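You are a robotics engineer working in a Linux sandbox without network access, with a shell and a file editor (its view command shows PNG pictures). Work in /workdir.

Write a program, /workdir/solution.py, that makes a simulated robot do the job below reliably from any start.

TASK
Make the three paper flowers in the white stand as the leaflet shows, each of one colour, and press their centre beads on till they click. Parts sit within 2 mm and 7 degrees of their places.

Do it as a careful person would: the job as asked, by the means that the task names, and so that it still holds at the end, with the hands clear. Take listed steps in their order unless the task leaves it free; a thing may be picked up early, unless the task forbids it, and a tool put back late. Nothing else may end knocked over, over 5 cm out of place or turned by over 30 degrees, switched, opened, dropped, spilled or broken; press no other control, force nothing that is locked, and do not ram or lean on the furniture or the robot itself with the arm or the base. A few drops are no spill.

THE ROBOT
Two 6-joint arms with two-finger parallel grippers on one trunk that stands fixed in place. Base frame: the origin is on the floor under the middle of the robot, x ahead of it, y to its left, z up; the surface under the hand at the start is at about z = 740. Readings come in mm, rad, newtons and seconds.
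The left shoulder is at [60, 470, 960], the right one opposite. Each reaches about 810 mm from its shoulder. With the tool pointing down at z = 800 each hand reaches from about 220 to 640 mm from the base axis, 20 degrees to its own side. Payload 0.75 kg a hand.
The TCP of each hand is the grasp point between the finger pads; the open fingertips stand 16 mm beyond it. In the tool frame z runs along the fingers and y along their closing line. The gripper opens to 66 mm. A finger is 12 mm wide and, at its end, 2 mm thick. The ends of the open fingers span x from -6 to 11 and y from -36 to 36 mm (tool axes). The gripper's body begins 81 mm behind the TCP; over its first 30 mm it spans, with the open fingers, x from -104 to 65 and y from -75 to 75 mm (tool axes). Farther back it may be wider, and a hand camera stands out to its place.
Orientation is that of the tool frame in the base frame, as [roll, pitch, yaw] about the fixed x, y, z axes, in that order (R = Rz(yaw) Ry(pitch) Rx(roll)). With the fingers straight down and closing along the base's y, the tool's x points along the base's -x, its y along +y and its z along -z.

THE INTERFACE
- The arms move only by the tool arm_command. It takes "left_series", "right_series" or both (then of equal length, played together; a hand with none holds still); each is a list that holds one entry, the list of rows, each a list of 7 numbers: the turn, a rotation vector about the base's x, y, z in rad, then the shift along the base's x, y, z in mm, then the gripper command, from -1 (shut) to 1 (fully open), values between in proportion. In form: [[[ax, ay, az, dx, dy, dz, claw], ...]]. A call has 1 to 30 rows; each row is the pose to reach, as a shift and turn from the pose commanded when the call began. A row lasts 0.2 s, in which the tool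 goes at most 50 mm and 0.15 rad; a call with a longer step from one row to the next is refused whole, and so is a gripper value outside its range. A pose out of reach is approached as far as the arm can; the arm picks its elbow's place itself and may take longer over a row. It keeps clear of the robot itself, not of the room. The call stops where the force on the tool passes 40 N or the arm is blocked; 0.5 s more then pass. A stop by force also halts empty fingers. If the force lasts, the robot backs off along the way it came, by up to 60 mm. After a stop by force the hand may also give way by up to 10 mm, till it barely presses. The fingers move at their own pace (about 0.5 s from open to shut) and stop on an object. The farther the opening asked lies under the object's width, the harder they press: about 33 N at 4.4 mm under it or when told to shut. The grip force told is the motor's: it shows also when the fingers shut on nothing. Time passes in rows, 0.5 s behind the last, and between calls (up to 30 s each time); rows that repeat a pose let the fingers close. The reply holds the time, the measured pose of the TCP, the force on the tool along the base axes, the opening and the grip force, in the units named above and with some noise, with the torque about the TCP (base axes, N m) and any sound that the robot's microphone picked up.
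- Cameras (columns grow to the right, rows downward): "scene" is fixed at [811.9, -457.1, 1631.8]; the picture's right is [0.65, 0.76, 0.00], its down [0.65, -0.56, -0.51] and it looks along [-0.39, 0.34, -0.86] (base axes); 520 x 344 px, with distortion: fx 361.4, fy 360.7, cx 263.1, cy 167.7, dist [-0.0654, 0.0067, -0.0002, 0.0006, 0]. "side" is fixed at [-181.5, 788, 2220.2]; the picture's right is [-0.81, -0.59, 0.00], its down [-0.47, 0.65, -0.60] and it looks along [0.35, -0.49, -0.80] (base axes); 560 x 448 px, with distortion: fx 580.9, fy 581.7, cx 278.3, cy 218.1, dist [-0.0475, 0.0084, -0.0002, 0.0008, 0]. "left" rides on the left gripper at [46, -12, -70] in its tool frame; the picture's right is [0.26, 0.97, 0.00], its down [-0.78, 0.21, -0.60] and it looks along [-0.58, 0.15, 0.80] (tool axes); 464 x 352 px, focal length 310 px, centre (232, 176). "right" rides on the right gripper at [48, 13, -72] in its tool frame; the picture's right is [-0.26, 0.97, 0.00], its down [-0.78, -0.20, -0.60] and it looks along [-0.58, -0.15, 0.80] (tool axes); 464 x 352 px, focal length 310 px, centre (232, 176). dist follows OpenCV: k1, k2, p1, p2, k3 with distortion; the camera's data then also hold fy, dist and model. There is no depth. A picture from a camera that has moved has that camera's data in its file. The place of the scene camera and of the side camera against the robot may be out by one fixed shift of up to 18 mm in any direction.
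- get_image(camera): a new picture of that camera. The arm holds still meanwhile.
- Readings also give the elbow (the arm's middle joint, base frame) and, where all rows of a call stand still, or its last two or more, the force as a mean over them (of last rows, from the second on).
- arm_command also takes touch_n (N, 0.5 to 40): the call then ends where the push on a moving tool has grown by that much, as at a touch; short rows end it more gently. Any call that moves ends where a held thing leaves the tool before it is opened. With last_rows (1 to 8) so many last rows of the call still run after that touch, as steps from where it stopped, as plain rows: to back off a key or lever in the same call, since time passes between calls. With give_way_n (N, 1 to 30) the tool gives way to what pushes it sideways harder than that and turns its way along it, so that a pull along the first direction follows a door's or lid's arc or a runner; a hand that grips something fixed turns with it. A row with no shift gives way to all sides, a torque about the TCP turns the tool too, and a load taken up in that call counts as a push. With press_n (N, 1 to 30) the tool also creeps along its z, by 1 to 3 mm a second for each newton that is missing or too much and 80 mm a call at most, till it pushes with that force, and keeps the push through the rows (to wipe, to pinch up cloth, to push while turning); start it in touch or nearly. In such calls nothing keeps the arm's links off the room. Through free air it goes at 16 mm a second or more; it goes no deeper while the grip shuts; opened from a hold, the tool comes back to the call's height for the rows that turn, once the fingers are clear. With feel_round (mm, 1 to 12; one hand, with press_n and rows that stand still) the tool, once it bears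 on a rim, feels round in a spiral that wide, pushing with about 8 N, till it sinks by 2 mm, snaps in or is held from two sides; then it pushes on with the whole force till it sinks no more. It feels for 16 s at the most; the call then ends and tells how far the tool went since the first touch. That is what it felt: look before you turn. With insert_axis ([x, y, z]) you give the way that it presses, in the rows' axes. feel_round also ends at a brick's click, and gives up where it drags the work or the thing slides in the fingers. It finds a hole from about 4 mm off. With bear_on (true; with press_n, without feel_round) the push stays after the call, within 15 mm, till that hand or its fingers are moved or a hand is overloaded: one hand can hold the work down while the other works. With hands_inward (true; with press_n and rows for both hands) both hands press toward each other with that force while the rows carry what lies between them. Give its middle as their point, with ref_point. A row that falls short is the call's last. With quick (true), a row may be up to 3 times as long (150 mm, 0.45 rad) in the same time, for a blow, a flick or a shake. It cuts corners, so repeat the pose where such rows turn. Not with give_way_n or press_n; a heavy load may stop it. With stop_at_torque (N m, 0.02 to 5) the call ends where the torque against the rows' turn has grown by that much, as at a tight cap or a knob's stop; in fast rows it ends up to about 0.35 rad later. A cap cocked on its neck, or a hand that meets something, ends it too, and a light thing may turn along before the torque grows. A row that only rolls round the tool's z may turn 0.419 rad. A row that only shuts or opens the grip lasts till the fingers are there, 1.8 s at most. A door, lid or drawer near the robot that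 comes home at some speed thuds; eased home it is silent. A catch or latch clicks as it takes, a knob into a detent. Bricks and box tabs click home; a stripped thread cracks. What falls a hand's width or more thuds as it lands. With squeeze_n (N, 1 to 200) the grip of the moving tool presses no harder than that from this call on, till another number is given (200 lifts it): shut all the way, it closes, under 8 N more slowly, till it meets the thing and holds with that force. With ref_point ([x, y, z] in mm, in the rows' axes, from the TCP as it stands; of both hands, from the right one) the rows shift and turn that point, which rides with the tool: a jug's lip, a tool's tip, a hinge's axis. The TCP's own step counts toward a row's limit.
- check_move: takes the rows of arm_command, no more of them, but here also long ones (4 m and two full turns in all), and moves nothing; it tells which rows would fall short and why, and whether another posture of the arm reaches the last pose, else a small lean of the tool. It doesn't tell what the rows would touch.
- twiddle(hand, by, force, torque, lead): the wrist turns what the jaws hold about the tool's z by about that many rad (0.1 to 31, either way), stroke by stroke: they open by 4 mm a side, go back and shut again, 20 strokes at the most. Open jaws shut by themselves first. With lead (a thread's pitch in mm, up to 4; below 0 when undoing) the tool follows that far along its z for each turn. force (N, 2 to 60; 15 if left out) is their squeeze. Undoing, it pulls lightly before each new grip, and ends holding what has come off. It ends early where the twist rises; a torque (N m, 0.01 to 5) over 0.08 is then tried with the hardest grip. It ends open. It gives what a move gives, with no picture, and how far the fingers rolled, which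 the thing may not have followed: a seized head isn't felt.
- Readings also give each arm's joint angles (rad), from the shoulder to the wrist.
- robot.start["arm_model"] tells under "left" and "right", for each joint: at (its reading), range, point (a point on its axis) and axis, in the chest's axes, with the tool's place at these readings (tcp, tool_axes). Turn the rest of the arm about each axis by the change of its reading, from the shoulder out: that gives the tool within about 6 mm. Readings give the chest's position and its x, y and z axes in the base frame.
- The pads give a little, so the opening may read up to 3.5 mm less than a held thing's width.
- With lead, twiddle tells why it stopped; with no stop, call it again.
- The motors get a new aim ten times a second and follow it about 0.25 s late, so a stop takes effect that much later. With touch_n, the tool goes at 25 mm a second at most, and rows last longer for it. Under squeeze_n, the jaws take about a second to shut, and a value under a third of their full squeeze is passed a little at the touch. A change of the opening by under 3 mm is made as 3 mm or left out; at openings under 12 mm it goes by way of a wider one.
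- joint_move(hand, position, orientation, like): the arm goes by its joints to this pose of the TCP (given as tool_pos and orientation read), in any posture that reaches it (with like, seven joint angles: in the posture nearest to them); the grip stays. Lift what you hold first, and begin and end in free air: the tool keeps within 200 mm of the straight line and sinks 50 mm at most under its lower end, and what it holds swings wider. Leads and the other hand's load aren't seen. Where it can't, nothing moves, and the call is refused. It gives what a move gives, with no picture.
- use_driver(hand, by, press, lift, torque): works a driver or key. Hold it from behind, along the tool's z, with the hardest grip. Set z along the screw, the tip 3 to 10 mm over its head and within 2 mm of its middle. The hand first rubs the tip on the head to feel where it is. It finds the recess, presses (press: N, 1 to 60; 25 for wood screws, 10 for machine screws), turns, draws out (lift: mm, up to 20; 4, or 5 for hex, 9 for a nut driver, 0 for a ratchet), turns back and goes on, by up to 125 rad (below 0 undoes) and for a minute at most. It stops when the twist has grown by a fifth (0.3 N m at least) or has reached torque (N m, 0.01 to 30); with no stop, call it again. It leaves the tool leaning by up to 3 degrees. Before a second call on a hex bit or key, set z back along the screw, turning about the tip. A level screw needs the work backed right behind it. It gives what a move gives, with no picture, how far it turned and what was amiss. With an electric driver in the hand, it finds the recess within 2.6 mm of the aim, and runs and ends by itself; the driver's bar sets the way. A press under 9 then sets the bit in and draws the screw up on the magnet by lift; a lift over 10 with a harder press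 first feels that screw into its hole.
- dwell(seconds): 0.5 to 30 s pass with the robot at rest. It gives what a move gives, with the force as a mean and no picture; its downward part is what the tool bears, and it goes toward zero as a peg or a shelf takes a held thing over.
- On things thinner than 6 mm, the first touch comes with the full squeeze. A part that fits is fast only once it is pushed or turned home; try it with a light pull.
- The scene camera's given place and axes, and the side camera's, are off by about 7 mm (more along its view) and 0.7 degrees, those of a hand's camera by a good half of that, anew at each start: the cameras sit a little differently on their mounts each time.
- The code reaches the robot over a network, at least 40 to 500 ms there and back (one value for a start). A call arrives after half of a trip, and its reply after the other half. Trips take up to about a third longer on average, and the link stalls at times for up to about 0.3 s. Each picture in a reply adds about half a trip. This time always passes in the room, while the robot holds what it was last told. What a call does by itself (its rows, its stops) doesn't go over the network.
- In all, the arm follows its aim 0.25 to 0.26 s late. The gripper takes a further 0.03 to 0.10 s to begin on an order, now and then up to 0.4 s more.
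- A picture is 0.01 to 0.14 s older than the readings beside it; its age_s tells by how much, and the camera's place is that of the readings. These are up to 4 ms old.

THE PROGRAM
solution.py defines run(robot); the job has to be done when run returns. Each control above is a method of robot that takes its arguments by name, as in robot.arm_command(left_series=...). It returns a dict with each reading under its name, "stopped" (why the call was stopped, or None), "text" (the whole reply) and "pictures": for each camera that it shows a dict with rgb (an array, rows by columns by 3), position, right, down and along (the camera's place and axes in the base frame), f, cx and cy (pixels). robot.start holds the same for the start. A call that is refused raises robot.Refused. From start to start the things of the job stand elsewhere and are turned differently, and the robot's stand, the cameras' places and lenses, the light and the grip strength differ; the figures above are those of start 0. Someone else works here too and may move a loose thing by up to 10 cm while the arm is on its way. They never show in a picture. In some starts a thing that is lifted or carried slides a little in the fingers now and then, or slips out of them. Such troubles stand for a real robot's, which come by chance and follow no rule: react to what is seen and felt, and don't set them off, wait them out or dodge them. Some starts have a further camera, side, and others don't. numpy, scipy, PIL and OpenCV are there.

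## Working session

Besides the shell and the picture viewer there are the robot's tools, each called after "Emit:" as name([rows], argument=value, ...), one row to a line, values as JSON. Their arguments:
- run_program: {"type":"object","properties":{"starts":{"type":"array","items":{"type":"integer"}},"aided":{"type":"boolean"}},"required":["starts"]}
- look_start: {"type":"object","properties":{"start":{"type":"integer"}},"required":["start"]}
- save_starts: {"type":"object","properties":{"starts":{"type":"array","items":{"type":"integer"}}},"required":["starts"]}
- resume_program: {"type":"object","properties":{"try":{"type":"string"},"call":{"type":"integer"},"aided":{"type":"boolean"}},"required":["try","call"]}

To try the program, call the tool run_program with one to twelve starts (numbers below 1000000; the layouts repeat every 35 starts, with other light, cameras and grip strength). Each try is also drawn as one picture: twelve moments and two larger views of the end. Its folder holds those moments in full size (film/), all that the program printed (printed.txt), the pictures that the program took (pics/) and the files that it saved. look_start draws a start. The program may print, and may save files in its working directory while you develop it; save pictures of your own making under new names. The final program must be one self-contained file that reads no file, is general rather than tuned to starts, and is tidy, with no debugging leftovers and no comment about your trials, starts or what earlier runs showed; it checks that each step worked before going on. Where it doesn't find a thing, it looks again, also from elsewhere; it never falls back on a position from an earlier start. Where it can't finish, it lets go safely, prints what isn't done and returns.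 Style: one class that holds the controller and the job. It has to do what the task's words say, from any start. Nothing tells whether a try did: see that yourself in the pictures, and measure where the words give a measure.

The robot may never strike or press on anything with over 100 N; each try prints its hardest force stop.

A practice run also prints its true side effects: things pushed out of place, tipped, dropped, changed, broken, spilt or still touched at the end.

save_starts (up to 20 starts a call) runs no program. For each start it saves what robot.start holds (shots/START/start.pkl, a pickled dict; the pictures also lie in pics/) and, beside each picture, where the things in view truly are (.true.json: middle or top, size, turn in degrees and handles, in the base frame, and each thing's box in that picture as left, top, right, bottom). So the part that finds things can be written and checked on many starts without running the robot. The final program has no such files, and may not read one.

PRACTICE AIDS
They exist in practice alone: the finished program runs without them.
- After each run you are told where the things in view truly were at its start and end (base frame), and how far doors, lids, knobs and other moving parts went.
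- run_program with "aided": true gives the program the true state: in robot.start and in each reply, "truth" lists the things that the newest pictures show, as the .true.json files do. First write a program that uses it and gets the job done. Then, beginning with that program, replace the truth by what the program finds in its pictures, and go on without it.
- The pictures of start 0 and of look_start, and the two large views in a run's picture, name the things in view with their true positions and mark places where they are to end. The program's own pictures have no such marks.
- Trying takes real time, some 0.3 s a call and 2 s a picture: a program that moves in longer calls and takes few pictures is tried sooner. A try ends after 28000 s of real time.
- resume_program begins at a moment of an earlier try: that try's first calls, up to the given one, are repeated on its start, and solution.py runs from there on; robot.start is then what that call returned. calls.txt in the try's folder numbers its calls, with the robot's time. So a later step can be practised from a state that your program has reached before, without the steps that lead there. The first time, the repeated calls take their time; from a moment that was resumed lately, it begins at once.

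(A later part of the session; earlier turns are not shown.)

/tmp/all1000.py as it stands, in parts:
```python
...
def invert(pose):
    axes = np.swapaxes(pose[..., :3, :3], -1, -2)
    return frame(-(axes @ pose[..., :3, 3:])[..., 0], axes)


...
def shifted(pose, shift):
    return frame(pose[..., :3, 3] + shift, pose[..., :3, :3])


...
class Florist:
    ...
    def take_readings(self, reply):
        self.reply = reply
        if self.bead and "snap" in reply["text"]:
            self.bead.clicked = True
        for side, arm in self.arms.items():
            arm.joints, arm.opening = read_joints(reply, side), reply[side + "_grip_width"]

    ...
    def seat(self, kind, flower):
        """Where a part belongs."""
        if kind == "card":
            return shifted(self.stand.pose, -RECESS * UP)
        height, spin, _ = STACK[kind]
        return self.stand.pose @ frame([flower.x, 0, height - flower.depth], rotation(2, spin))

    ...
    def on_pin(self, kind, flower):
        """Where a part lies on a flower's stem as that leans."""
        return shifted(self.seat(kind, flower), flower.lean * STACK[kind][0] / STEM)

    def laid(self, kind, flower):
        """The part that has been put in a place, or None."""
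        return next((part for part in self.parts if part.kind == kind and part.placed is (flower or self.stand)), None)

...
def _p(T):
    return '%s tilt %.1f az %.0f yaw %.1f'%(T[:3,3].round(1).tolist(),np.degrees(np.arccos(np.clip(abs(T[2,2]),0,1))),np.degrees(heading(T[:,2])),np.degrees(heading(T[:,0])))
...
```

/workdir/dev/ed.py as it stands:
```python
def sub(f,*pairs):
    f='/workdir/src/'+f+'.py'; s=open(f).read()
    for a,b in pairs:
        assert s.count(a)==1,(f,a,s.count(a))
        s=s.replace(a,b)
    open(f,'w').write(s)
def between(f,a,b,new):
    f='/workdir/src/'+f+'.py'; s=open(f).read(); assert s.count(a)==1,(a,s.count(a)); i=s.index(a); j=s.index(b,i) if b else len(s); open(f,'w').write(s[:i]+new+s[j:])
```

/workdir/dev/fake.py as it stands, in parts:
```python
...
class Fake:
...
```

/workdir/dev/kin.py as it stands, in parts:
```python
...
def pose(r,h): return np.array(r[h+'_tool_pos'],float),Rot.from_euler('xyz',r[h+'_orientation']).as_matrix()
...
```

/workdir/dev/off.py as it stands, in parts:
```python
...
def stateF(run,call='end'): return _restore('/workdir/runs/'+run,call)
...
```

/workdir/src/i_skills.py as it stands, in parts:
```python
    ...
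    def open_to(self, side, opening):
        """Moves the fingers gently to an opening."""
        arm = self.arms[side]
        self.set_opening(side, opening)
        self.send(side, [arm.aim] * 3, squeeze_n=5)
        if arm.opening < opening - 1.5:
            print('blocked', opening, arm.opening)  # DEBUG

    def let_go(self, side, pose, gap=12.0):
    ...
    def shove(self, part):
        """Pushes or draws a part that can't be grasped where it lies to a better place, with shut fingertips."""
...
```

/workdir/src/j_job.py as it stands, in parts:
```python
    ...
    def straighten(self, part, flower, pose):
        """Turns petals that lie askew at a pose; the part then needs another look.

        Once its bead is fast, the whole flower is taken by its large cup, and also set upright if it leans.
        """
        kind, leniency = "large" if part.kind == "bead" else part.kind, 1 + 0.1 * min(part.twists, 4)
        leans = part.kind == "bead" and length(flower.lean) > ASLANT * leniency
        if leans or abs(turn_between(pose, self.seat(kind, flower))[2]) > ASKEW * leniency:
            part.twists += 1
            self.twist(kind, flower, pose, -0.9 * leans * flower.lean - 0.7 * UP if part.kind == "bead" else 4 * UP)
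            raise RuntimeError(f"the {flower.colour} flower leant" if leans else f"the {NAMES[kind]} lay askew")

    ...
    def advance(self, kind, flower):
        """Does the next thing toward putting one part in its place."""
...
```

```bash
cd /workdir; sed -n 1,434p src/c2_find.py
```

```text
# ---------------------------------------------------------------- finding things

# The table is mapped on a level grid, with x along the rows and y along the columns.
CELL = 2.0
GRID = np.stack(np.meshgrid(np.arange(200, 841, CELL), np.arange(-560, 561, CELL), indexing="ij"), -1)


def from_above(shots, picture_of, height):
    """What each picture shows at the grid's points at one height; NaN where it doesn't show them."""
    views = []
    for shot in shots:
        to_world = np.array([[0, CELL, GRID[0, 0, 0]], [CELL, 0, GRID[0, 0, 1]], [0, 0, height], [0, 0, 1]])
        lens = np.array([[shot.focal, 0, shot.centre[0]], [0, shot.focal, shot.centre[1]], [0, 0, 1]])
        picture = np.where(shot.clear, picture_of(shot), np.nan).astype(np.float32)
        views.append(cv2.warpPerspective(picture, lens @ invert(shot.pose)[:3] @ to_world, GRID.shape[1::-1],
                                         flags=cv2.WARP_INVERSE_MAP | cv2.INTER_LINEAR, borderValue=np.nan))
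    return np.array(views)


def mean_view(shots, picture_of, height):
    """The mean of the views from above; it fades to zero where few pictures see."""
    views = from_above(shots, picture_of, height)
    return (np.nansum(views, 0) / (np.isfinite(views).sum(0) + 0.25)).astype(np.float32)


def votes(shots, colour, height):
    return mean_view(shots, lambda shot: colour_mask(shot, colour), height)


def edge_view(shots, height):
    """The slopes, along x and y, of how much the table looks like white board."""
    def whiteness(shot):
        logs = np.log(blur(shot.image, 1.0) + 0.03)
        return logs[..., 0] - 0.5 * logs[..., 1]

    views = from_above(shots, whiteness, height)
    slopes = [np.clip(np.gradient(views, axis=axis), -0.05, 0.05) / 0.05 for axis in (1, 2)]
    return [(np.nansum(slope, 0) / (np.isfinite(slope).sum(0) + 0.5)).astype(np.float32) for slope in slopes]


def best_match(maps, pattern, reach, angles, allowed=True):
    """The level pose at which a pattern, a function of its own coordinates and its angle, fits the maps best."""
    steps = np.arange(-(reach // CELL), reach // CELL + 1) * CELL
    offsets = np.stack(np.meshgrid(steps, steps, indexing="ij"), -1)

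    def attempt(angle):
        kernels = pattern(*np.moveaxis(offsets @ rotation(2, angle)[:2, :2], -1, 0), angle)
        score = sum(cv2.filter2D(values, -1, np.float32(kernel), borderType=cv2.BORDER_CONSTANT)
                    for values, kernel in zip(maps, kernels))
        cell = np.unravel_index(np.argmax(np.where(allowed, score, -np.inf)), score.shape)
        return score[cell], angle, cell

    coarse = max(map(attempt, angles))[1]
    score, angle, cell = max(map(attempt, coarse + (angles[1] - angles[0]) * np.linspace(-0.6, 0.6, 7)))
    return score, frame([*GRID[cell], 0], rotation(2, angle))


def outline_pattern(half_u, half_v):
    """The inward slopes along the edges of a bright rectangle."""
    def pattern(u, v, angle):
        along_u = -np.sign(u) * np.exp(-((np.abs(u) - half_u) / 3) ** 2) * (np.abs(v) < half_v)
        along_v = -np.sign(v) * np.exp(-((np.abs(v) - half_v) / 3) ** 2) * (np.abs(u) < half_u)
        total = np.abs(along_u).sum() + np.abs(along_v).sum()
        return np.tensordot(rotation(2, angle)[:2, :2], [along_u, along_v], 1) / total
    return pattern


def card_pattern(u, v, _):
    beyond = np.maximum(np.abs(u) - 98, np.abs(v) - 27)
    inside, border = beyond < 0, (beyond > 0) & (beyond < 6)
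    return [inside / inside.sum() - 0.5 * border / border.sum()]


def find_board(shots, allowed, angles):
    """A board's pose, with its middle in some cells of the grid and at one of some angles; None if it isn't seen."""
    score, pose = best_match(edge_view(shots, BOARD_Z), outline_pattern(*BOARD_HALF), 190, angles, allowed)
    return pose if score > 0.3 else None


def find_easel(shots):
    """The middle of the leaflet's lower edge, with x pointing into it."""
    def pattern(u, v, angle):
        edge = np.exp(-(u / 4) ** 2) * (np.abs(v) < 205)
        return np.multiply.outer([np.cos(angle), np.sin(angle)], edge / edge.sum())

    allowed = (GRID[..., 0] > 600) & (np.abs(GRID[..., 1]) < 200)
    return best_match(edge_view(shots, TABLE_Z + 3), pattern, 210, np.radians(np.arange(-30, 31, 1.5)), allowed)[1]


def easel_body(easel):
    """The corners of the space that the leaflet and its prop take up."""
    return apply(easel, np.r_[box_corners((-3, 190), (-215, 215), [TABLE_Z]), box_corners((125, 145), (-215, 215), [1005])])


def find_card(shots, height, allowed=True, least=0.45):
    """The pose of the card's upper face if it lies level at that height, else None."""
    score, pose = best_match([votes(shots, "green", height)], card_pattern, 112, np.radians(np.arange(0, 180, 4)), allowed)
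    return shifted(pose, height * UP) if score > least else None


def dots(shot, size):
    """How much darker each pixel is than its surroundings, for spots up to a size in pixels."""
    grey = blur(shot.image.mean(2), 0.7)
    around = cv2.morphologyEx(grey, cv2.MORPH_CLOSE, cv2.getStructuringElement(cv2.MORPH_ELLIPSE, (size | 1,) * 2))
    return 1 - grey / (around + 1e-3)


def find_bare_stand(shots, allowed=True):
    """The stand by its three holes and its outline."""
    def holes(shot):
        return dots(shot, int(16 * shot.focal / (shot.pose[2, 3] - STAND_Z)))

    def pattern(u, v, angle):
        spots = sum(np.exp(-((u - k * PITCH) ** 2 + v ** 2) / 3 ** 2) for k in (-1, 0, 1))
        plain = (np.abs(u) < 95) & (np.abs(v) < 22)
        return [spots / spots.sum() - 3 * plain / plain.sum(), *outline_pattern(*STAND_HALF)(u, v, angle)]

    maps = [mean_view(shots, holes, STAND_Z - 3), *edge_view(shots, STAND_Z)]
    score, pose = best_match(maps, pattern, 116, np.radians(np.arange(0, 180, 3)), allowed)
    return shifted(pose, STAND_Z * UP) if score > 0.35 else None


def find_dressed_stand(shots, allowed):
    """The stand by the card in it, of which the flowers may hide much."""
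    def covered(shot):
        return np.any([colour_mask(shot, colour) for colour in COLOURS], 0)

    bare = [Record(**{**vars(shot), "clear": shot.clear & ~grow(covered(shot), 2), "masks": {}}) for shot in shots]
    return find_card(bare, STAND_Z, allowed, 0.28)


def peaks(values, least, apart, most):
    """The places of a map's highest peaks."""
    values, places = values.copy(), []
    while values.max() > least and len(places) < most:
        places.append(GRID[np.unravel_index(np.argmax(values), values.shape)])
        values[length(GRID - places[-1]) < apart] = 0
    return places


def best_views(shots, shape, pose, count=3, least=0.5):
    """The pictures that show the most of a shape, largest."""
    worth = [shown(shot, shape, pose) ** 4 * scale_at(shot, pose[:3, 3]) for shot in shots]
    return [shots[k] for k in np.argsort(worth)[::-1][:count] if shown(shots[k], shape, pose) > least]


def resting(shape, place, axes, floor):
    """The pose of a shape with its middle over a place and its lowest point on the floor."""
    pose = frame([*place[:2], 0] - axes @ shape.centre, axes)
    return shifted(pose, (floor - lowest(shape, pose)) * UP)


def lowest(shape, pose):
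    return apply(pose, shape.points)[:, 2].min()


def lying_guesses(kind):
    """Rounds of orientations that a loose part may have, the likeliest first."""
    quarters = np.arange(4) * np.pi / 2
    if kind == "bead":
        return [[np.eye(3), *(rotation(2, quarters + 0.4) @ rotation(1, np.pi / 2))]]
    if kind == "stem":
        return [rotation(2, np.arange(16) * np.pi / 8) @ rotation(1, np.pi / 2)]
    spins = rotation(2, np.arange(3) * SIXTH / 3)
    return [spins, [rotation(2, a) @ rotation(1, 0.6) @ spin for a in quarters for spin in spins[:2]],
            [*(rotation(2, np.arange(12) * np.pi / 6) @ rotation(1, 1.4) @ rotation(2, SIXTH / 2)), *(rotation(0, np.pi) @ spins)]]


def crossing(shots, colour, place, floor):
    """The point near a place, a little over a floor, where the pictures agree best on seeing a colour."""
    points = [*place, floor] + box_corners(np.arange(-40, 41, 3), np.arange(-40, 41, 3), np.arange(0, 36, 3))
    seen = np.prod([sample(blur(colour_mask(shot, colour), 9) + 0.1 * ~shot.clear, project(shot, points), 0.1) + 0.02
                    for shot in shots], 0)
    return seen ** 2 @ points / (seen ** 2).sum()


def mirrored(shape, pose, shot):
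    """The other pose of a cup, a collar or a lying stem that gives about the same outline in a picture."""
    if shape is SHAPES["stem"]:
        return frame(apply(pose, SHOULDER_Z * UP), side_axes("stem", heading(-pose[:, 2])))
    rim = (shape.height - 1) * UP
    way = unit(apply(pose, rim) - shot.pose[:3, 3])
    return frame(apply(pose, rim), (np.eye(3) - 2 * np.outer(way, way)) @ pose[:3, :3] * [1, -1, 1]) @ frame(-rim)


def fit_loose(kinds, colour, place, floor, shots):
    """The best fit, as (miss, kind, pose), of a part that lies near a place, any way round.

    The unlikely ways are tried only in close pictures.
    """
    shape, fits = SHAPES[kinds[0]], [(9.0, None, None)]
    close = [shot for shot in shots if length(shot.pose[:3, 3] - [*place, floor]) < 220]
    views = best_views(shots, shape, resting(shape, place, lying_guesses(kinds[0])[0][0], floor), 3, 0.2 if close else 0.5)
    trust = (8.0, 8.0, 0.6, 1e-3 if kinds[0] in ROUND else 1.0)

    def finish(kind, pose, doubt):
        pose, miss = fit(SHAPES[kind], [colour], pose, views, trust, (2, 1.2, 0))
        low = lowest(SHAPES[kind], pose)
        if -19 < low - floor < 25 and not (kind in ROUND and pose[2, 2] < -0.6):
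            fits.append((miss + doubt + 0.01 * max(TABLE_Z - 3 - low, 0) * bool(close), kind, pose))
        return pose

    for doubt, guesses in zip((0.0, 0.01, 0.02), lying_guesses(kinds[0])[:3 if close else 2]):
        best = min(miss for miss, _, _ in fits)
        if not views or best < (0.05 if close else 0.08) or (0.7 < best < 9 and not close):
            break
        starts = [(kind, resting(SHAPES[kind], place, axes, floor)) for kind in kinds for axes in guesses]
        if close and doubt:
            middle = crossing(close, colour, place, floor)
            starts = [(kind, shifted(pose, middle - apply(pose, SHAPES[kind].centre))) for kind, pose in starts]
        tries = [(*fit(SHAPES[kind], [colour], pose, views[:2], trust, (6, 2.5) if close and doubt else (2.5,)), kind)
                 for kind, pose in starts]
        for pose, _, kind in sorted(tries, key=lambda attempt: attempt[1])[:3 if kinds[0] in ROUND else 2]:
            pose = finish(kind, pose, doubt)
            if kind == "stem" or (close and kind != "bead"):
                finish(kind, mirrored(SHAPES[kind], pose, views[0]), max(doubt, 0.01))
    return min(fits, key=lambda attempt: attempt[0])


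def patchiness(shots, colour, floor):
    """For each point of the grid, how much it looks like a part of some colour that lies on a floor."""
    seen = votes(shots, colour, floor + 7)
    return blur(seen, 2) - blur(seen, 9) if colour == "brown" else blur(seen, 7 / CELL)


def find_loose(shots, colour, kinds, floor, allowed, fair):
    """Parts of one colour, one for each of the kinds, that lie at about a floor's height, as (miss, kind, pose)."""
    found, kinds = [], list(kinds)
    likely = patchiness(shots, colour, floor) * allowed
    for _ in range(len(kinds) + 3):
        if not kinds or likely.max() < 0.1:
            break
        peak = np.unravel_index(np.argmax(likely), likely.shape)
        patches = cv2.connectedComponents((likely > 0.5 * likely[peak]).astype(np.uint8))[1]
        place = GRID[patches == patches[peak]].mean(0) if "stem" in kinds else GRID[peak]
        miss, kind, pose = fit_loose(sorted(set(kinds)), colour, place, floor, shots)
        print('loose', colour, place, floor, kind, round(float(miss), 3), kind and _p(pose))  # DEBUG
        likely[length(GRID - GRID[peak]) < 20] = 0
        if miss < fair:
            found.append((miss, kind, pose))
            kinds.remove(kind)
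            for *spot, _, radius in as_balls(kind, pose):
                likely[length(GRID - spot) < radius + 12] = 0
    return found


def plainness(shots, taken):
    """For each point of the grid, how far the table round it is bare, flat and not among some taken cells."""
    def smoothness(shot):
        slopes = np.array(np.gradient(np.log(blur(shot.image, 1.0) + 0.03), axis=(0, 1)))
        return 1 - np.minimum(np.sqrt((slopes ** 2).sum((0, 3))) / 0.08, 1)

    plain = np.pad((mean_view(shots, smoothness, (TABLE_Z + BOARD_Z) / 2) > 0.6) & ~taken, 1)
    return CELL * cv2.distanceTransform(plain.astype(np.uint8), cv2.DIST_L2, 5)[1:-1, 1:-1]


def on_grid(values, points):
    """A map's values under some points."""
    return sample(values, (points[..., 1::-1] - GRID[0, 0, ::-1]) / CELL)


def find_standing_stems(shots, blocks):
    """The places of stems that stand on the table; one that isn't in a block has to show more plainly."""
    shaft = np.mean([votes(shots, "green", BOARD_Z + height) for height in (35, 50, 65, 80, 92)], 0)
    seen = blur(shaft, 0.7) - blur(shaft, 4)
    in_block = np.any([length(GRID - block.mean(0)[:2]) < 10 for block in blocks], 0)
    return peaks(seen + 0.14 * in_block, 0.42, 25, 3)


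def logs_at(shot, points):
    """The logarithms of the colours that a picture shows at an array of points."""
    if "logs" not in vars(shot):
        shot.logs = np.log(blur(shot.image, 0.5) + 0.03)
    pixels = project(shot, points).astype(np.float32)
    return cv2.remap(shot.logs, pixels[..., 0], pixels[..., 1], cv2.INTER_LINEAR, borderMode=cv2.BORDER_REPLICATE)


def in_clear(shot, points):
    return sample(shot.clear, project(shot, points))


def woodenness(logs):
    """How much logarithms of colours look like the pins' pale wood, from 0 to 1."""
    red, blue = logs[..., 0] - logs[..., 1], logs[..., 2] - logs[..., 1]
    strength, stray = 0.45 * red - 0.89 * blue, 0.82 * red + 0.58 * blue + 0.02
    return np.exp(-(stray / 0.13) ** 4) * np.clip(np.minimum(strength - 0.05, (0.66 - strength) * 0.6) / 0.09, 0, 1)


def greenness(logs):
    """How much logarithms of colours look like the card, a stem or a collar, from 0 to 1."""
    red, blue = logs[..., 0] - logs[..., 1], logs[..., 2] - logs[..., 1]
    strength, stray = -0.62 * red - 0.78 * blue, 0.78 * red - 0.62 * blue
    return np.exp(-(stray / (0.08 + 0.4 * np.abs(strength))) ** 4) * np.clip((strength - 0.1) / 0.25, 0, 1)


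def search(score, guess, reach, step, axes=np.eye(3)):
    """The place with the best score within a reach, along each of three axes, of a guess; and that score."""
    for spans, stride in ((np.array(reach), step), (np.minimum(reach, 1.2 * step), step / 5)):
        steps = np.meshgrid(*(np.arange(-count, count + 1) * stride for count in np.round(spans / stride)))
        places = guess + np.stack(steps, -1).reshape(-1, 3) @ axes.T
        scores = np.concatenate([score(part[:, None]) for part in np.array_split(places, len(places) // 9000 + 1)])
        guess = places[np.argmax(scores)]
    return guess, scores.max()


def find_hole(shot, guess, reach):
    """The middle of a countersunk hole of the bare stand within reach of a guess, at the guess's height, or None."""
    def rim(places, radius, sunk):
        inner, outer = (places + ring(radius + step, -sunk, count=32) for step in (-0.35, 0.35))
        return (np.tanh((logs_at(shot, outer) - logs_at(shot, inner)).mean(-1) / 0.15) * in_clear(shot, outer)).mean(1)

    place, score = search(lambda places: rim(places, 4.1, 0.9) + 0.7 * rim(places, 5.15, 0), guess, (reach, reach, 0), 0.4)
    print('hole score', score.round(2))  # DEBUG
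    return place if score > 0.5 else None


def find_card_hole(shot, guess, reach, least=0.5):
    """The middle of a hole of the stand under the card, within reach of a guess and at its height, or None."""
    way = guess - shot.pose[:3, 3]
    walled = np.clip(ring(RECESS, 0, count=32) @ way / -way[2] - 0.2, 0, 1)

    def rim(places):
        rims = [places + ring(radius, height, count=32) for height in (RECESS, 0) for radius in (5.2, 6.1)]
        within, card, floor, wall = (logs_at(shot, points) for points in rims)
        upper = np.tanh(length(card - within) / 0.7) + np.maximum(greenness(card) - greenness(within), 0)
        lower = np.tanh((floor - wall).mean(-1) / 0.7)
        return ((upper * greenness(card) + walled * lower) * in_clear(shot, rims[1])).mean(1)

    place, score = search(rim, guess, (reach, reach, 0), 0.4)
    print('card hole score', score.round(2))  # DEBUG
    if score < least:
        return None
    bore = find_hole(shot, place, 0.4)
    return place if bore is None else bore


def find_pin(shot, guess, reach):
    """The middle of a pin's top within reach of a guess, at the guess's height, or None."""
    far = ring(1, 0, count=32) @ unit((guess - shot.pose[:3, 3]) * [1, 1, 0])

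    def wooden_end(places):
        tops = [logs_at(shot, places + ring(radius, 0, count=12)) for radius in (0.8, 1.7)]
        glare = np.clip(tops[0].min(-1) / 0.1 + 0.5, 0, 1)
        inside = np.maximum(woodenness(tops[0]), glare).mean(1) * woodenness(tops[1]).mean(1)
        rim = places + ring(3.6, -1, count=32)
        around = logs_at(shot, rim)
        beyond = np.maximum(woodenness(around) * np.clip((around[..., 0] - around[..., 1]) / 0.07, 0, 1), ~in_clear(shot, rim))
        return np.sqrt(inside) - 0.7 * beyond[:, far > 0.75].mean(1) - 0.5 * beyond[:, far > -0.3].mean(1)

    def edge(places):
        inner, outer = (logs_at(shot, places + ring(radius, -0.8, count=32)) for radius in (2.1, 2.9))
        return np.tanh(length(outer - inner) / 0.35) @ np.clip(1.5 + 3 * far, 0.1, 1)

    place, score = search(wooden_end, guess, (reach, reach, 0), 0.4)
    print('pin score', score.round(2))  # DEBUG
    return search(edge, place, (0.75, 0.75, 0), 0.25)[0] if score > 0.55 else None


def find_pin_under(shot, pose, hub, guess):
    """The likeliest place of a pin's top, near a guess and at its height, by what the hole of a part over it shows."""
    eye, steps = shot.pose[:3, 3], np.arange(-2.4, 2.5, 0.3)
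    grid, seen_from = box_corners(steps, steps, [0]), apply(invert(pose), eye)
    upper = grid + (seen_from - grid) * hub / seen_from[2]
    spots = apply(pose, grid[np.maximum(length(grid), length(upper[:, :2])) < 2.45])
    if len(spots) < 40:
        return guess
    logs = logs_at(shot, spots[None])[0]
    tints = logs[:, ::2] - logs[:, 1:2]
    evidence = woodenness(logs) - np.clip((length(tints - [0.15, -0.27]) - 0.2) / 0.12, 0, 1)
    slants = (spots - eye)[:, :2] / (eye - spots)[:, 2:]
    shifts = box_corners(*[np.arange(-5, 5.1, 0.2)] * 2, [0])
    offsets = (guess + shifts)[:, None, :2] - spots[:, :2] - slants * (spots[:, 2:] - guess[2] + 0.7)
    depths = np.clip((offsets * slants).sum(-1) / (length(slants) ** 2 + 1e-6), 0, 10)
    top, side = (np.clip(5.5 - 2 * length(gaps), 0, 1) for gaps in (offsets, offsets - depths[..., None] * slants))
    likelihood = 0.1 * (0.4 * top + 0.6 * side) @ evidence - length(shifts) ** 2 / 4
    weights = np.exp(likelihood - likelihood.max())
    print('through', len(spots), evidence.mean().round(2), (weights @ shifts / weights.sum()).round(1))  # DEBUG
    return guess + weights @ shifts / weights.sum() if (evidence > 0.5).mean() > 0.06 else guess


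def find_spin(shot, kind, guess):
    """The pose of an upright cup or collar, near a guess, by the six slits round its hub; and how plain they are."""
    shape, angles = SHAPES[kind], np.radians(np.arange(360))
    radii = np.linspace(7.8, 6.5 + 0.42 * (shape.radius - 6.5), 5)[:, None]
    disc = np.dstack([radii * np.cos(angles), radii * np.sin(angles), np.interp(radii, *shape.profile) + 0 * angles])
    width = np.round(np.degrees(1.7 / radii[:, 0])).astype(int)
    best = 0.0, guess
    for shift in box_corners(*[np.linspace(-1.8, 1.8, 7)] * 2, [0]):
        points = apply(shifted(guess, shift), disc)
        logs, odd = logs_at(shot, points), 0.0
        for row, apart, clear in zip(logs, width, in_clear(shot, points)):
            before, after = (row - np.roll(row, sign * apart, 0) for sign in (1, -1))
            odd = odd + np.tanh(np.sqrt(np.maximum((before * after).sum(1), 0)) / 0.5) * clear / len(radii)
        comb = np.sort(odd.reshape(6, 60), 0)[1:].mean(0)
        crest = np.maximum(comb - 0.6 * comb.max(), 0)
        if comb.max() - np.median(comb) > best[0]:
            spin = np.angle(-crest @ np.exp(6j * angles[:60])) / 6
            best = comb.max() - np.median(comb), shifted(guess, shift) @ frame(axes=rotation(2, spin))
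    return best[::-1]


def has_colour(shot, kind, colour, pose):
    """Whether a part's petals at a pose show their own colour at least as much as the green of a collar."""
    shape = SHAPES[kind]
    points = apply(pose, ring(0.62 * shape.radius, np.interp(0.62 * shape.radius, *shape.profile), count=6))
    pixels = project(shot, points[in_clear(shot, points) > 0])
    return sample(colour_mask(shot, colour), pixels).sum() >= sample(colour_mask(shot, "green"), pixels).sum()


def find_petals(shot, kind, colour, seat):
    """The pose of the uppermost part on a pin, near its seat; None unless it is of that kind.

    One that is turned as the part under it would be has to show its rim too.
    """
    shape, (pose, plainness) = SHAPES[kind], find_spin(shot, kind, seat)
    ways = rotation(2, np.add.outer(np.arange(6) * SIXTH, [-0.12, 0, 0.12]).ravel())[..., 0]
    points = apply(pose, np.multiply.outer(shape.radius + np.arange(-2.4, 2.5, 0.4), ways) + shape.height * UP)
    logs, clear = logs_at(shot, points), in_clear(shot, points).all(0)
    rim = (clear.sum() > 3 and np.median(length(logs[3:] - logs[:-3]).max(0)[clear]) > 0.21
           and sample(colour_mask(shot, colour), project(shot, points[0, clear])).mean() > 0.5)
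    print('petals', kind, colour, 'spin %.1f' % np.degrees(turn_between(seat, pose)[2]), 'plain %.2f' % plainness, rim)  # DEBUG
    return pose if plainness > 0.36 and has_colour(shot, kind, colour, pose) and (rim or abs(turn_between(seat, pose)[2]) < 0.2) else None


def find_bloom(shot, colour, seat):
    """The pose of a flower's large cup, near its seat, by the flower's outline; or None."""
    view = without(shot, apply(seat, rings((8.5, 9), (8.5, 28))))
    pose, miss = fit(SHAPES["large"], [colour], seat, [view], (4, 12, 0.03, 0.2), (5, 2.5, 0, 0))
    print('bloom', colour, (pose - seat)[:3, 3].round(1), 'spin %.1f' % np.degrees(turn_between(seat, pose)[2]), 'miss %.2f' % miss)  # DEBUG
    return pose if miss < 0.25 else None
```

```bash
cd /workdir; python - <<'E'
exec(open('/workdir/dev/ed.py').read())
sub('j_job',('1 + 0.1 * min(part.twists, 4)','1 + 0.15 * min(part.twists, 4)'))
sub('i_skills',('''        if arm.opening < opening - 1.5:
            print('blocked', opening, arm.opening)  # DEBUG
''','''        print('blocked', opening, arm.opening) if arm.opening < opening - 1.5 else None  # DEBUG
'''))
E
cat dev/mk.sh; grep -n "def stateF" -A22 dev/off.py; cat dev/fake.py; sed -n 434,560p src/c2_find.py
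```

```text
#!/bin/bash
cd /workdir; cat src/[a-y]*.py dev/rec.py "$@" > solution.py; python3 -m py_compile solution.py
12:def stateF(run,call='end'): return _restore('/workdir/runs/'+run,call)
13-class _Shots:
14-    def __init__(s,S): s.S=S
15-    def __len__(s): return len(s.S)
16-    def __getitem__(s,i):
17-        x=Record(**vars(s.S[i])); x.masks={}
18-        if x.image.ndim<3: x.image=(cv2.imdecode(x.image,1)/x.white).astype(np.float32); x.clear=np.unpackbits(x.clear).reshape(352,464)>0
19-        else: x.image=x.image.astype(np.float32)
20-        return x
21-def shots_of(run): return _Shots(list(_seq(f'/workdir/runs/{run}/shots.seq')) if os.path.exists(f'/workdir/runs/{run}/shots.seq') else pickle.load(open(f'/workdir/runs/{run}/shots.pkl','rb')))
22-def log_of(run): return pickle.load(open(f'/workdir/runs/{run}/log.pkl','rb'))
23-def rectify(s,T,xr,yr,k=8,gamma=0.8):
24-    xs=np.arange(*xr,1/k); ys=np.arange(*yr,1/k); P=np.dstack([*np.meshgrid(xs,ys),np.zeros((len(ys),len(xs)))])
25-    px=project(s,apply(T,P)).astype(np.float32); return cv2.remap(bgr(s,gamma),px[...,0],px[...,1],cv2.INTER_CUBIC)
26-def newF(st):
27-    """the state after the survey of one of the recorded starts, in the present form"""
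28-    G=loadF(st,f'/workdir/states/G{st}.pkl'); F=Florist(Record(start=pickle.load(open(f'/workdir/shots/{st}/start.pkl','rb'))))
29-    F.overview=G.overview
30-    for h,a in F.arms.items():
31-        for k in ('mount','white','aim','grip','synced','parked','errors','model','joints','opening'): setattr(a,k,getattr(G.arms[h],k))
32-        a.shot=[s for s in F.overview if s.side==h][-1]
33-    F.reply=G.reply; F.rounds=1; F.find_furniture(); F.stand.pose=G.stand.pose; F.stand.sure=True
34-    if F.stand.pose[1,0]<0: F.stand.pose=F.stand.pose@frame(axes=rotation(2,np.pi))
"""A kinematic stand-in for the robot with drawn pictures, to catch bugs in the flow. usage: fake.py start seed mishap_rate"""
exec(open('/workdir/dev/off.py').read())
import copy
RGB={'purple':(.55,.42,.78),'pink':(.95,.55,.7),'yellow':(.95,.82,.3),'green':(.3,.45,.25),'brown':(.36,.24,.17)}
PIN=make_shape([rings((2.5,100),(2.5,125.3),(1.8,126))]); HOLE=make_shape([ring(4.1,-1),ring(4.1,-1.1)][:1]+[rings((4.1,-1),(4.1,-1.1))]); SINK=make_shape([rings((4.9,0),(4.9,-.1))])
class Fake:
    class Refused(Exception): pass
    def __init__(s,F,seed,rate):
        s.F=F; s.rng=np.random.default_rng(seed); s.rate=rate; s.aim={h:a.aim for h,a in F.arms.items()}; s.q={h:a.joints for h,a in F.arms.items()}; s.w={h:66. for h in SIDES}; s.t=0
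        s.parts=[Record(kind=p.kind,colour=p.colour,pose=shifted(F.settled(p.kind,p.pose),s.rng.normal(size=3)*[.7,.7,0]),placed=False) for p in F.parts]; s.stand=shifted(F.stand.pose,[1.5,-1,0]); s.held={h:None for h in SIDES}; s.start=s.rep(); s.worst=[]
    def tool(s,h): return s.F.tool_pose(h,s.q[h])
    def rep(s,stopped=None,text=''):
        r={'stopped':stopped,'text':text+(stopped or ''),'clock':s.t}
        for h in SIDES:
            T=forward(h,s.q[h]); r[h+'_tool_pos']=list(T[:3,3]); r[h+'_joint angles']=joint_readings(h,s.q[h]); r[h+'_grip_width']=s.w[h]; r[h+'_ft_force']=[0,0,0]
        return r
    def near_axis(s,p):
        for c,x,d in FLOWERS:
            foot=s.stand@frame([x,0,-d])
            if length((p.pose-foot)[:2,3])<3 and p.pose[2,2]>.95: return foot
    def drop(s,h,slip=False):
        p=s.held[h][0]; s.held[h]=None; foot=s.near_axis(p); sh=SHAPES[p.kind]
        if not slip and p.kind=='card' and length((p.pose-s.stand)[:3,3])<9: print('   FAKE card',_p(invert(s.stand)@p.pose)); p.pose=s.stand@frame([0,float(os.environ.get('CARD',0)),-3]); p.placed=True
        elif not slip and foot is not None and p.pose[2,3]<foot[2,3]+(126 if p.kind!='stem' else 35):
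            print('   FAKE on',p.kind,_p(invert(foot)@p.pose)); p.pose=frame(apply(foot,(STACK[p.kind][0]+(p.kind=='bead')*UNCLICKED*(not getattr(p,'snap',0)))*UP),rotation(2,heading(p.pose[:,0]))); p.placed=p.kind!='stem'
        else:
            c=apply(p.pose,sh.centre)+(s.rng.normal(size=3)*25 if slip else 0)
            while slip and (s.F.floor_under(c,sh.size/2)==STAND_Z or on_grid(s.F.plain,c[None])[0]<sh.radius): c=c+s.rng.normal(size=3)*15*[1,1,0]; c[:2]=np.clip(c[:2],[300,-400],[650,400])
            side=p.kind=='stem' or p.kind=='bead' and (p.pose[2,2]<.8 or slip)
            p.pose=resting(sh,c,side_axes(p.kind,s.rng.uniform(0,6.3) if slip else heading(p.pose[:,2])) if side else rotation(2,heading(p.pose[:,0])),s.F.floor_under(c)); print('   FAKE fell',p.kind,_p(p.pose),'side' if side else '')
    def step(s,h,T,jm=False):
        c=inverse(h,T)
        if not(c[2]>0.1 and abs(c[5])<3.1 and c[1]<-.12 and c[4]<2.199): print('   FAKE limit',h,c)
        assert np.abs(c-inverse(h,s.aim[h])).max()<.8 or jm,(c,s.q[h])
        sag,fr=joint_loads(h,s.q[h]); q=after_friction(s.q[h],c,sag+np.outer([-1,1],fr),.2)[0]+s.rng.normal(size=6)*2e-4; s.aim[h]=T; text=''
        if s.held[h]:
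            p,g=s.held[h]; p.pose=s.F.tool_pose(h,q)@g
        elif 5<s.w[h]<12:
            tip=apply(s.F.tool_pose(h,q),[3.6,0,TIP+6])
            for p in s.parts:
                if p.kind=='bead' and p.placed and length((apply(s.tool(h),[3.6,0,TIP+6])-p.pose[:3,3])[:2])<7:
                    under=p.pose[2,3]+11-tip[2]
                    if under>0:
                        if under>24 and not getattr(p,'snap',0): p.snap=1; p.pose=shifted(p.pose,-UNCLICKED*UP); return 'heard: snap'
                        if under<6 and apply(s.tool(h),[3.6,0,TIP+6])[2]>p.pose[2,3]+11+.2: s.q[h]=s.F.joints_for(h,shifted(s.F.tool_pose(h,q),under*UP))
                        return ''
        s.q[h]=q; return text
    def joint_move(s,hand,position,orientation,like): s.step(hand,frame(position,Rotation.from_euler('xyz',orientation).as_matrix()),True); s.t+=2; return s.rep()
    def arm_command(s,**k):
        text=''
        for h in SIDES:
            if h+'_series' not in k: continue
            a=s.aim[h]; rows=k[h+'_series'][0]; assert 1<=len(rows)<=30
            for r in rows:
                T=frame(a[:3,3]+r[3:6],turn(r[:3])@a[:3,:3]); assert length((T-s.aim[h])[:3,3])<50 and length(turn_between(T,s.aim[h]))<.15,(length((T-s.aim[h])[:3,3]),length(turn_between(T,s.aim[h])))
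                far=length((T-s.aim[h])[:3,3])>30; text+=s.step(h,T); w=(r[6]+1)*33; s.t+=.2; tool=s.tool(h)
                if s.held[h] and w>0: s.drop(h)
                if w==0 and not s.held[h] and s.w[h]>0:
                    for p in s.parts:
                        if (not p.placed or p.kind=='bead') and length(as_balls(p.kind,p.pose)[:,:3]-apply(tool,[3.6,0,11])).min()<(12 if p.kind in ROUND else 14): s.held[h]=(p,invert(tool)@p.pose)
                s.w[h]=GRASPS[s.held[h][0].kind].width-1 if s.held[h] else w
                B=np.concatenate([as_balls(p.kind,p.pose) for p in s.parts if not(s.held[h] and s.held[h][0] is p) and not(p.kind=='bead' and p.placed and not s.held[h])]+[s.F.fixtures,as_balls('stand',s.stand)]); B=B[length(B[:,:3]-tool[:3,3])<250]
                if len(B):
                    gap=(hand_gap(apply(invert(tool),B[:,:3]),max(s.w[h],w))-B[:,3]); 
                    if gap.min()<-2.5: print('   FAKE touch %.1f at'%gap.min(),B[np.argmin(gap)],_p(tool))
                if far and s.rng.random()<s.rate:
                    if s.held[h]: s.drop(h,True); s.w[h]=0; s.aim[h]=forward(h,s.q[h]); return s.rep('the held thing left the tool')
                    p=s.parts[s.rng.integers(19)]; d=s.rng.normal(size=3)*45*[1,1,0]
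                    if not p.placed and p.kind not in('card','stem') and on_grid(s.F.plain,(p.pose[:3,3]+d)[None])[0]>SHAPES[p.kind].radius and s.F.floor_under(p.pose[:3,3]+d)==s.F.floor_under(p.pose[:3,3]): p.pose=shifted(p.pose,d); print('   FAKE moved',p.kind,p.colour,d)
        s.t+=.8; return s.rep(None,text)
    def get_image(s,camera):
        h=camera; tool=s.tool(h); shot=Record(pose=tool@s.F.arms[h].model.mount,focal=310.,centre=np.array([231.5,175.5]),image=np.zeros((352,464,3))); im=np.full((352,464,3),.62,np.float32)
        def draw(shape,pose,rgb):
            if apply(invert(shot.pose),apply(pose,shape.hull if hasattr(shape,'hull') else shape.points))[:,2].max()<20: return
            box=window(shot,apply(pose,shape.points),3)
            if min(box[2]-box[0],box[3]-box[1])<3: return
            a=render(shot,shape,pose,box,.6)[...,None]; c=crop(im,box); c[:]=c*(1-a)+a*rgb
        draw(SHAPES['stand'],s.stand,(.95,.95,.95))
        for x in (-70,0,70): draw(SINK,s.stand@frame([x,0,-3]),(.8,.8,.8)); draw(HOLE,s.stand@frame([x,0,-3]),(.15,.15,.15))
        for b in s.F.blocks: draw(make_shape([b]),frame(),(.8,.63,.45))
        L=[(apply(p.pose,SHAPES[p.kind].centre)[2]+{"small":2,"bead":40}.get(p.kind,0),SHAPES[p.kind],p.pose,RGB[p.colour]) for p in s.parts]+[(apply(p.pose,[0,0,150])[2],PIN,p.pose,(.9,.78,.58)) for p in s.parts if p.kind=='stem']
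        for z,sh,pose,c in sorted(L,key=lambda l:l[0]):
            if hasattr(sh,'hub') and z>830 and sh is not SHAPES['card']: draw(make_shape([rings((.62*sh.radius,3),(.62*sh.radius,3.1))]),pose,np.multiply(c,.3))
            draw(sh,pose,np.multiply(c,{28.:.72,21.5:.86}.get(getattr(sh,'radius',0),1)))
        draw(finger_shape(s.w[h]),tool,(.1,.1,.1)); s.t+=.3
        if s.held[h] and s.held[h][0].kind=='stem': draw(make_shape([rings((6,98),(7,100))]),s.held[h][0].pose,RGB['green']); draw(PIN,s.held[h][0].pose,(.9,.78,.58))
        return {'pictures':{h:dict(rgb=np.clip(im*s.F.arms[h].white+s.rng.normal(size=im.shape)*1.5,0,255).astype(np.uint8),f=310.,cx=232,cy=176)},'text':''}
st=int(sys.argv[1]); F=loadF(st,f'/workdir/states/S{st}.pkl'); [setattr(x,'image',x.image.astype(np.float32)) for x in F.overview+[a.shot for a in F.arms.values()]]; modern(F); F.note_shade(); K=Fake(F,int(sys.argv[2]),float(sys.argv[3])); F.robot=_Rec(K); F.take_readings(K.start)
d=f'/workdir/runs/fake{st}'; os.makedirs(d,exist_ok=True); os.chdir(d); _work(F); print('placed',sum(p.placed for p in K.parts))

def fit_edges(shot, outline, strength, moved, doubts, reaches, start=0.0):
    """Moves an outline onto the strongest edges near it, round by round, each with its reach in pixels.

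    outline(pose) gives points and their outward ways; strength(inner, outer) rates the edge between points;
    moved(x) gives the pose for some offsets, which are expected to stay within their doubts.
    Returns the pose, how well each point found its edge (0 to 1), and the offsets.
    """
    x = np.zeros(len(doubts)) + start
    for reach in reaches:
        points, outward = outline(moved(x))
        slopes = project(shot, points + 0.5 * outward) - project(shot, points - 0.5 * outward)
        pixel = (outward / length(slopes)[:, None])[:, None]
        steps = np.arange(-reach, reach + 0.01, 0.1)
        lines = points[:, None] + steps[:, None] * pixel
        strengths = strength(lines - 1.3 * pixel, lines + 1.3 * pixel)
        best = np.argmax(strengths * (1 - 0.3 * (steps / reach) ** 2), 1)
        crests = np.maximum(strengths - 0.7 * strengths[np.arange(len(best)), best][:, None], 0) * (np.abs(steps - steps[best, None]) < 2)
        edges = project(shot, points) + unit(slopes) * ((crests @ steps) / (crests.sum(1) + 1e-9))[:, None]
        weights = np.clip(strengths.max(1) / 0.25 - 0.3, 0, 1)

        def gaps(x):
            return ((project(shot, outline(moved(x))[0]) - edges) * unit(slopes)).sum(1)

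        def misfits(x):
            return np.r_[gaps(x) * weights / max(0.4, reach / 6), x / doubts]

        x = least_squares(misfits, x, loss="cauchy", x_scale=doubts, ftol=1e-3).x
    return moved(x), weights * np.exp(-(gaps(x) / 0.9) ** 2), x


def find_rim(shot, guess):
    """The stand's pose, from above and near a guess, by the outer edge of its white rim; or None."""
    points = np.r_[box_corners(np.linspace(-96, 96, 33), (-34, 34), [0]), box_corners((-105, 105), np.linspace(-26, 26, 12), [0])]
    outward = np.sign(points) * (np.abs(points) > (100, 30, 0))

    def strength(inner, outer):
        way = unit(outer - inner)
        rim = np.minimum(logs_at(shot, inner).mean(-1), logs_at(shot, inner - 2.5 * way).mean(-1) + 0.1)
        return 1.5 * (rim - logs_at(shot, outer).mean(-1)) * in_clear(shot, outer + way) * in_clear(shot, inner - 3 * way)

    pose, found, x = fit_edges(shot, lambda pose: (apply(pose, points), outward @ pose[:3, :3].T), strength,
                               lambda x: shifted(guess, x[:3]) @ frame(axes=rotation(2, x[3])), (9, 9, 4, 0.1), (16, 8, 3, 2))
    sides = found[:66].reshape(-1, 2).sum(0)
    print('rim', sides.round(1), found[66:].sum().round(1))  # DEBUG
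    return pose if sides.min() > 5 and found[66:].sum() > 3 and abs(x[2]) < 10 else None


# Bands of a stem's outline as seen from above it: heights, radius, and angles from its right side toward the eye.
STEM_OUTLINE = np.concatenate([box_corners(*band) for band in (
    (np.linspace(3, 62, 16), [3.5], (0, np.pi)), ([0.4], [3.45], np.linspace(0.12, 0.88, 9) * np.pi),
    ([SHOULDER_Z], [6.92], np.linspace(-0.25, 1.25, 32) * np.pi), (np.linspace(105, 124, 10), [2.48], (0, np.pi)),
    ([STEM - 0.7], [2.48], np.linspace(1.15, 1.85, 10) * np.pi))])


def find_held_stem(shot, guess):
    """The pose of a stem that stands in the fingers, near a guess, or None. Its foot may be behind a finger."""
    heights, radii, angles = STEM_OUTLINE.T[..., None]
    along = guess[:3, 2]
    side = unit(np.cross(shot.tool[:3, 1], along))
    axes = np.stack([side, np.cross(along, side), along], 1)
    pinch = guess[:3, 3] + along * ((apply(shot.tool, FINGERTIPS - 8 * UP) - guess[:3, 3]) @ along)

    def moved(x):
        swing = turn(axes[:, :2] @ x[3:])
        return frame(pinch + axes @ x[:3] + swing @ (guess[:3, 3] - pinch), swing @ guess[:3, :3])

    def outline(pose):
        right = unit(np.cross(pose[:3, 2], shot.pose[:3, 3] - pose[:3, 3]))
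        outward = np.cos(angles) * right + np.sin(angles) * np.cross(right, pose[:3, 2])
        return pose[:3, 3] + heights * pose[:3, 2] + radii * outward, outward

    def strength(inner, outer):
        within, beyond = logs_at(shot, inner), logs_at(shot, outer)
        shaded = np.clip((beyond - within).min(-1) / 0.4, 0, 1) * (heights > 25) * (heights < SHOULDER_Z)
        own = np.where(radii < 3, woodenness(within), np.maximum(greenness(within), shaded))
        shows = np.where(heights < SHOULDER_Z, in_clear(shot, outer), sample(np.ones_like(shot.clear), project(shot, outer)))
        return length(beyond - within) * own * shows

    def shoulder(places):
        inner, outer = (logs_at(shot, places + ring(radius, 0, count=24) @ axes.T) for radius in (6.1, 7.9))
        return (np.tanh(length(outer - inner) / 0.7) * greenness(inner)).mean(1)

    top = search(shoulder, apply(guess, (SHOULDER_Z + 6) * UP), (11, 2, 13), 1.0, axes)[0]
    doubts, tries = np.array([1.5, 1.0, 3.0, 0.03, 0.025]), []
    for pivot in (0.0, 0.07, -0.07, 0.16, -0.16, 0.28, -0.28):
        shift = (top - apply(moved(np.array([0, 0, 0, 0, pivot])), SHOULDER_Z * UP)) @ axes
        pose, found, x = fit_edges(shot, outline, strength, moved, doubts, (9, 5, 2.5, 2), np.r_[shift, 0, pivot])
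        tries.append((found.sum() - np.log1p((x / doubts) ** 2).sum(), pose, found))
    _, pose, found = max(tries, key=lambda attempt: attempt[0])
    print('stem found', *(part.sum().round(1) for part in np.split(found, [32, 41, 73, 93])))  # DEBUG
    on_shoulder = heights[:, 0] == SHOULDER_Z
    return pose if found[on_shoulder].sum() > 14 and found[~on_shoulder].sum() > 9 else None


def find_swing(shot, guess, way):
    """By how much a stem's foot lies along a level way from a guessed pose, in a picture from the side; or None."""
    heights = np.linspace(3, 70, 32)[:, None]
    axis, across = apply(guess, heights * UP), unit(np.cross(guess[:3, 2], shot.pose[:3, 3] - guess[:3, 3]))

    def shaft(shifts):
        middles = axis + (shifts[..., :1] + (shifts[..., 1:2] - shifts[..., :1]) * heights / SHOULDER_Z) * way
        edges = []
        for outward in (across, -across):
            inner, outer = (logs_at(shot, middles + radius * outward) for radius in (2.6, 4.4))
            green = np.maximum(greenness(inner), greenness(logs_at(shot, middles)))
            edges.append((np.tanh(length(outer - inner) / 0.5) * green).mean(1))
        return np.sqrt(edges[0] * edges[1]) - 0.01 * shifts[:, 0, 1] ** 2

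    shifts, score = search(shaft, np.zeros(3), (10, 3, 0), 0.4)
    print('shaft', shifts[:2].round(1), score.round(2))  # DEBUG
    return shifts[0] if score > 0.2 else None


def stalk_view(shot, pose, *clutter):
    """A picture made fit for matching a stem's green part: its shoulder counts even before the fingers, its pin doesn't."""
    everything = Record(**{**vars(shot), "clear": np.ones_like(shot.clear), "masks": {}})
    shoulder = ~without(everything, apply(pose, ring(10, SHOULDER_Z))).clear
    everything.clear = without(shot, *clutter).clear | (shoulder & ~grow(shot.clear, 5))
    return without(everything, apply(pose, rings((3.3, SHOULDER_Z), (3.5, STEM + 1))))
```

```bash
cd /workdir; cat > dev/t40.py <<'E'
exec(open('/workdir/dev/fake.py').read().split('st=int(sys.argv[1])')[0])
import time
def load(run,call):
    F=stateF(run,call); K=Fake(F,1,0)
    for a,b in zip(K.parts,F.parts): a.pose=b.pose.copy(); a.placed=bool(b.placed)
    K.stand=F.stand.pose.copy(); F.robot=K; F.take_readings(K.start); return F,K
if sys.argv[1]=='a':
  for run,call in (('037_start197',887),('037_start193',986)):
    F,K=load(run,call); fl=F.flowers[2]
    for a,b in zip(K.parts,F.parts):
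        if b.placed is fl and b.kind!='stem': a.pose=shifted(F.seat(b.kind,fl),[4,4,0]); a.placed=b.kind!='large'; L=a if b.kind=='large' else globals().get('L')
        if b.kind=='bead' and b.placed is fl: a.pose=shifted(a.pose,[0,0,0]); K.parts.remove(a) if 0 else None
    fl.lean=np.array([4.,4,0]); bead=F.laid('bead',fl); K.parts=[p for p in K.parts if p.kind!='bead']
    drop=K.drop
    K.drop=lambda h,slip=False:(print('released at',_p(invert(F.seat('large',fl))@K.held[h][0].pose)),K.held.__setitem__(h,None),setattr(L,'placed',True))
    try: F.straighten(bead,fl,F.on_pin('large',fl))
    except RuntimeError as e: print('->',e,K.t)
  F,K=load('037_start199',169); print(F.parts[0].misses,F.parts[0].sure); F.advance('card',None); print('placed',F.parts[0].placed is F.stand,F.parts[0].sure)
else:
  F,K=load('037_start203',284); c=[p for p in F.parts if p.kind=='collar' and not p.placed][0]; P=c.pose.copy()
  F.draw=lambda *a:(_ for _ in ()).throw(KeyError()); F.travel=F.draw
  for d in ([0,0,0],[20,0,0],[35,20,0],[50,0,0]):
    c.pose=shifted(P,d); t=time.time()
    try: F.shove(c)
    except KeyError: print(d,'ok',round(time.time()-t,1))
    except RuntimeError as e: print(d,e,round(time.time()-t,1))
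E
(timeout 100 python3 dev/t40.py a 2>&1 | grep -v -E "^   pic|^travel" | tail -30) & (timeout 100 python3 dev/t40.py b 2>&1 | tail -12); wait
```

```text
Traceback (most recent call last):
  File "/workdir/dev/t40.py", line 16, in <module>
    try: F.straighten(bead,fl,F.on_pin('large',fl))
         ~~~~~~~~~~~~^^^^^^^^^^^^^^^^^^^^^^^^^^^^^^
  File "/tmp/all1000.py", line 2893, in straighten
    self.twist(kind, flower, pose, -0.9 * leans * flower.lean - 0.7 * UP if part.kind == "bead" else 4 * UP)
    ~~~~~~~~~~^^^^^^^^^^^^^^^^^^^^^^^^^^^^^^^^^^^^^^^^^^^^^^^^^^^^^^^^^^^^^^^^^^^^^^^^^^^^^^^^^^^^^^^^^^^^^^
  File "/tmp/all1000.py", line 2628, in twist
    tip, hub, shot = apply(pose, (STEM - STACK[kind][0]) * UP), invert(grasps[best])[:3, 3], self.look(side)
                                                                                             ~~~~~~~~~^^^^^^
  File "/tmp/all1000.py", line 3156, in _look2
    s=_look(self,side); r=self.robot; s.call=r.n(); h=self.arms[side].held
                                             ^^^
AttributeError: 'Fake' object has no attribute 'n'
shove collar right [-1.  0.  0.] True 13.9 [634.6, -42.0, 756.5] tilt 43.0 az 45 yaw 45.0
[0, 0, 0] ok 0.6
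[20, 0, 0] there is no way to push the collar free 0.4
[35, 20, 0] there is no way to push the collar free 0.3
[50, 0, 0] there is no way to push the collar free 0.3
```

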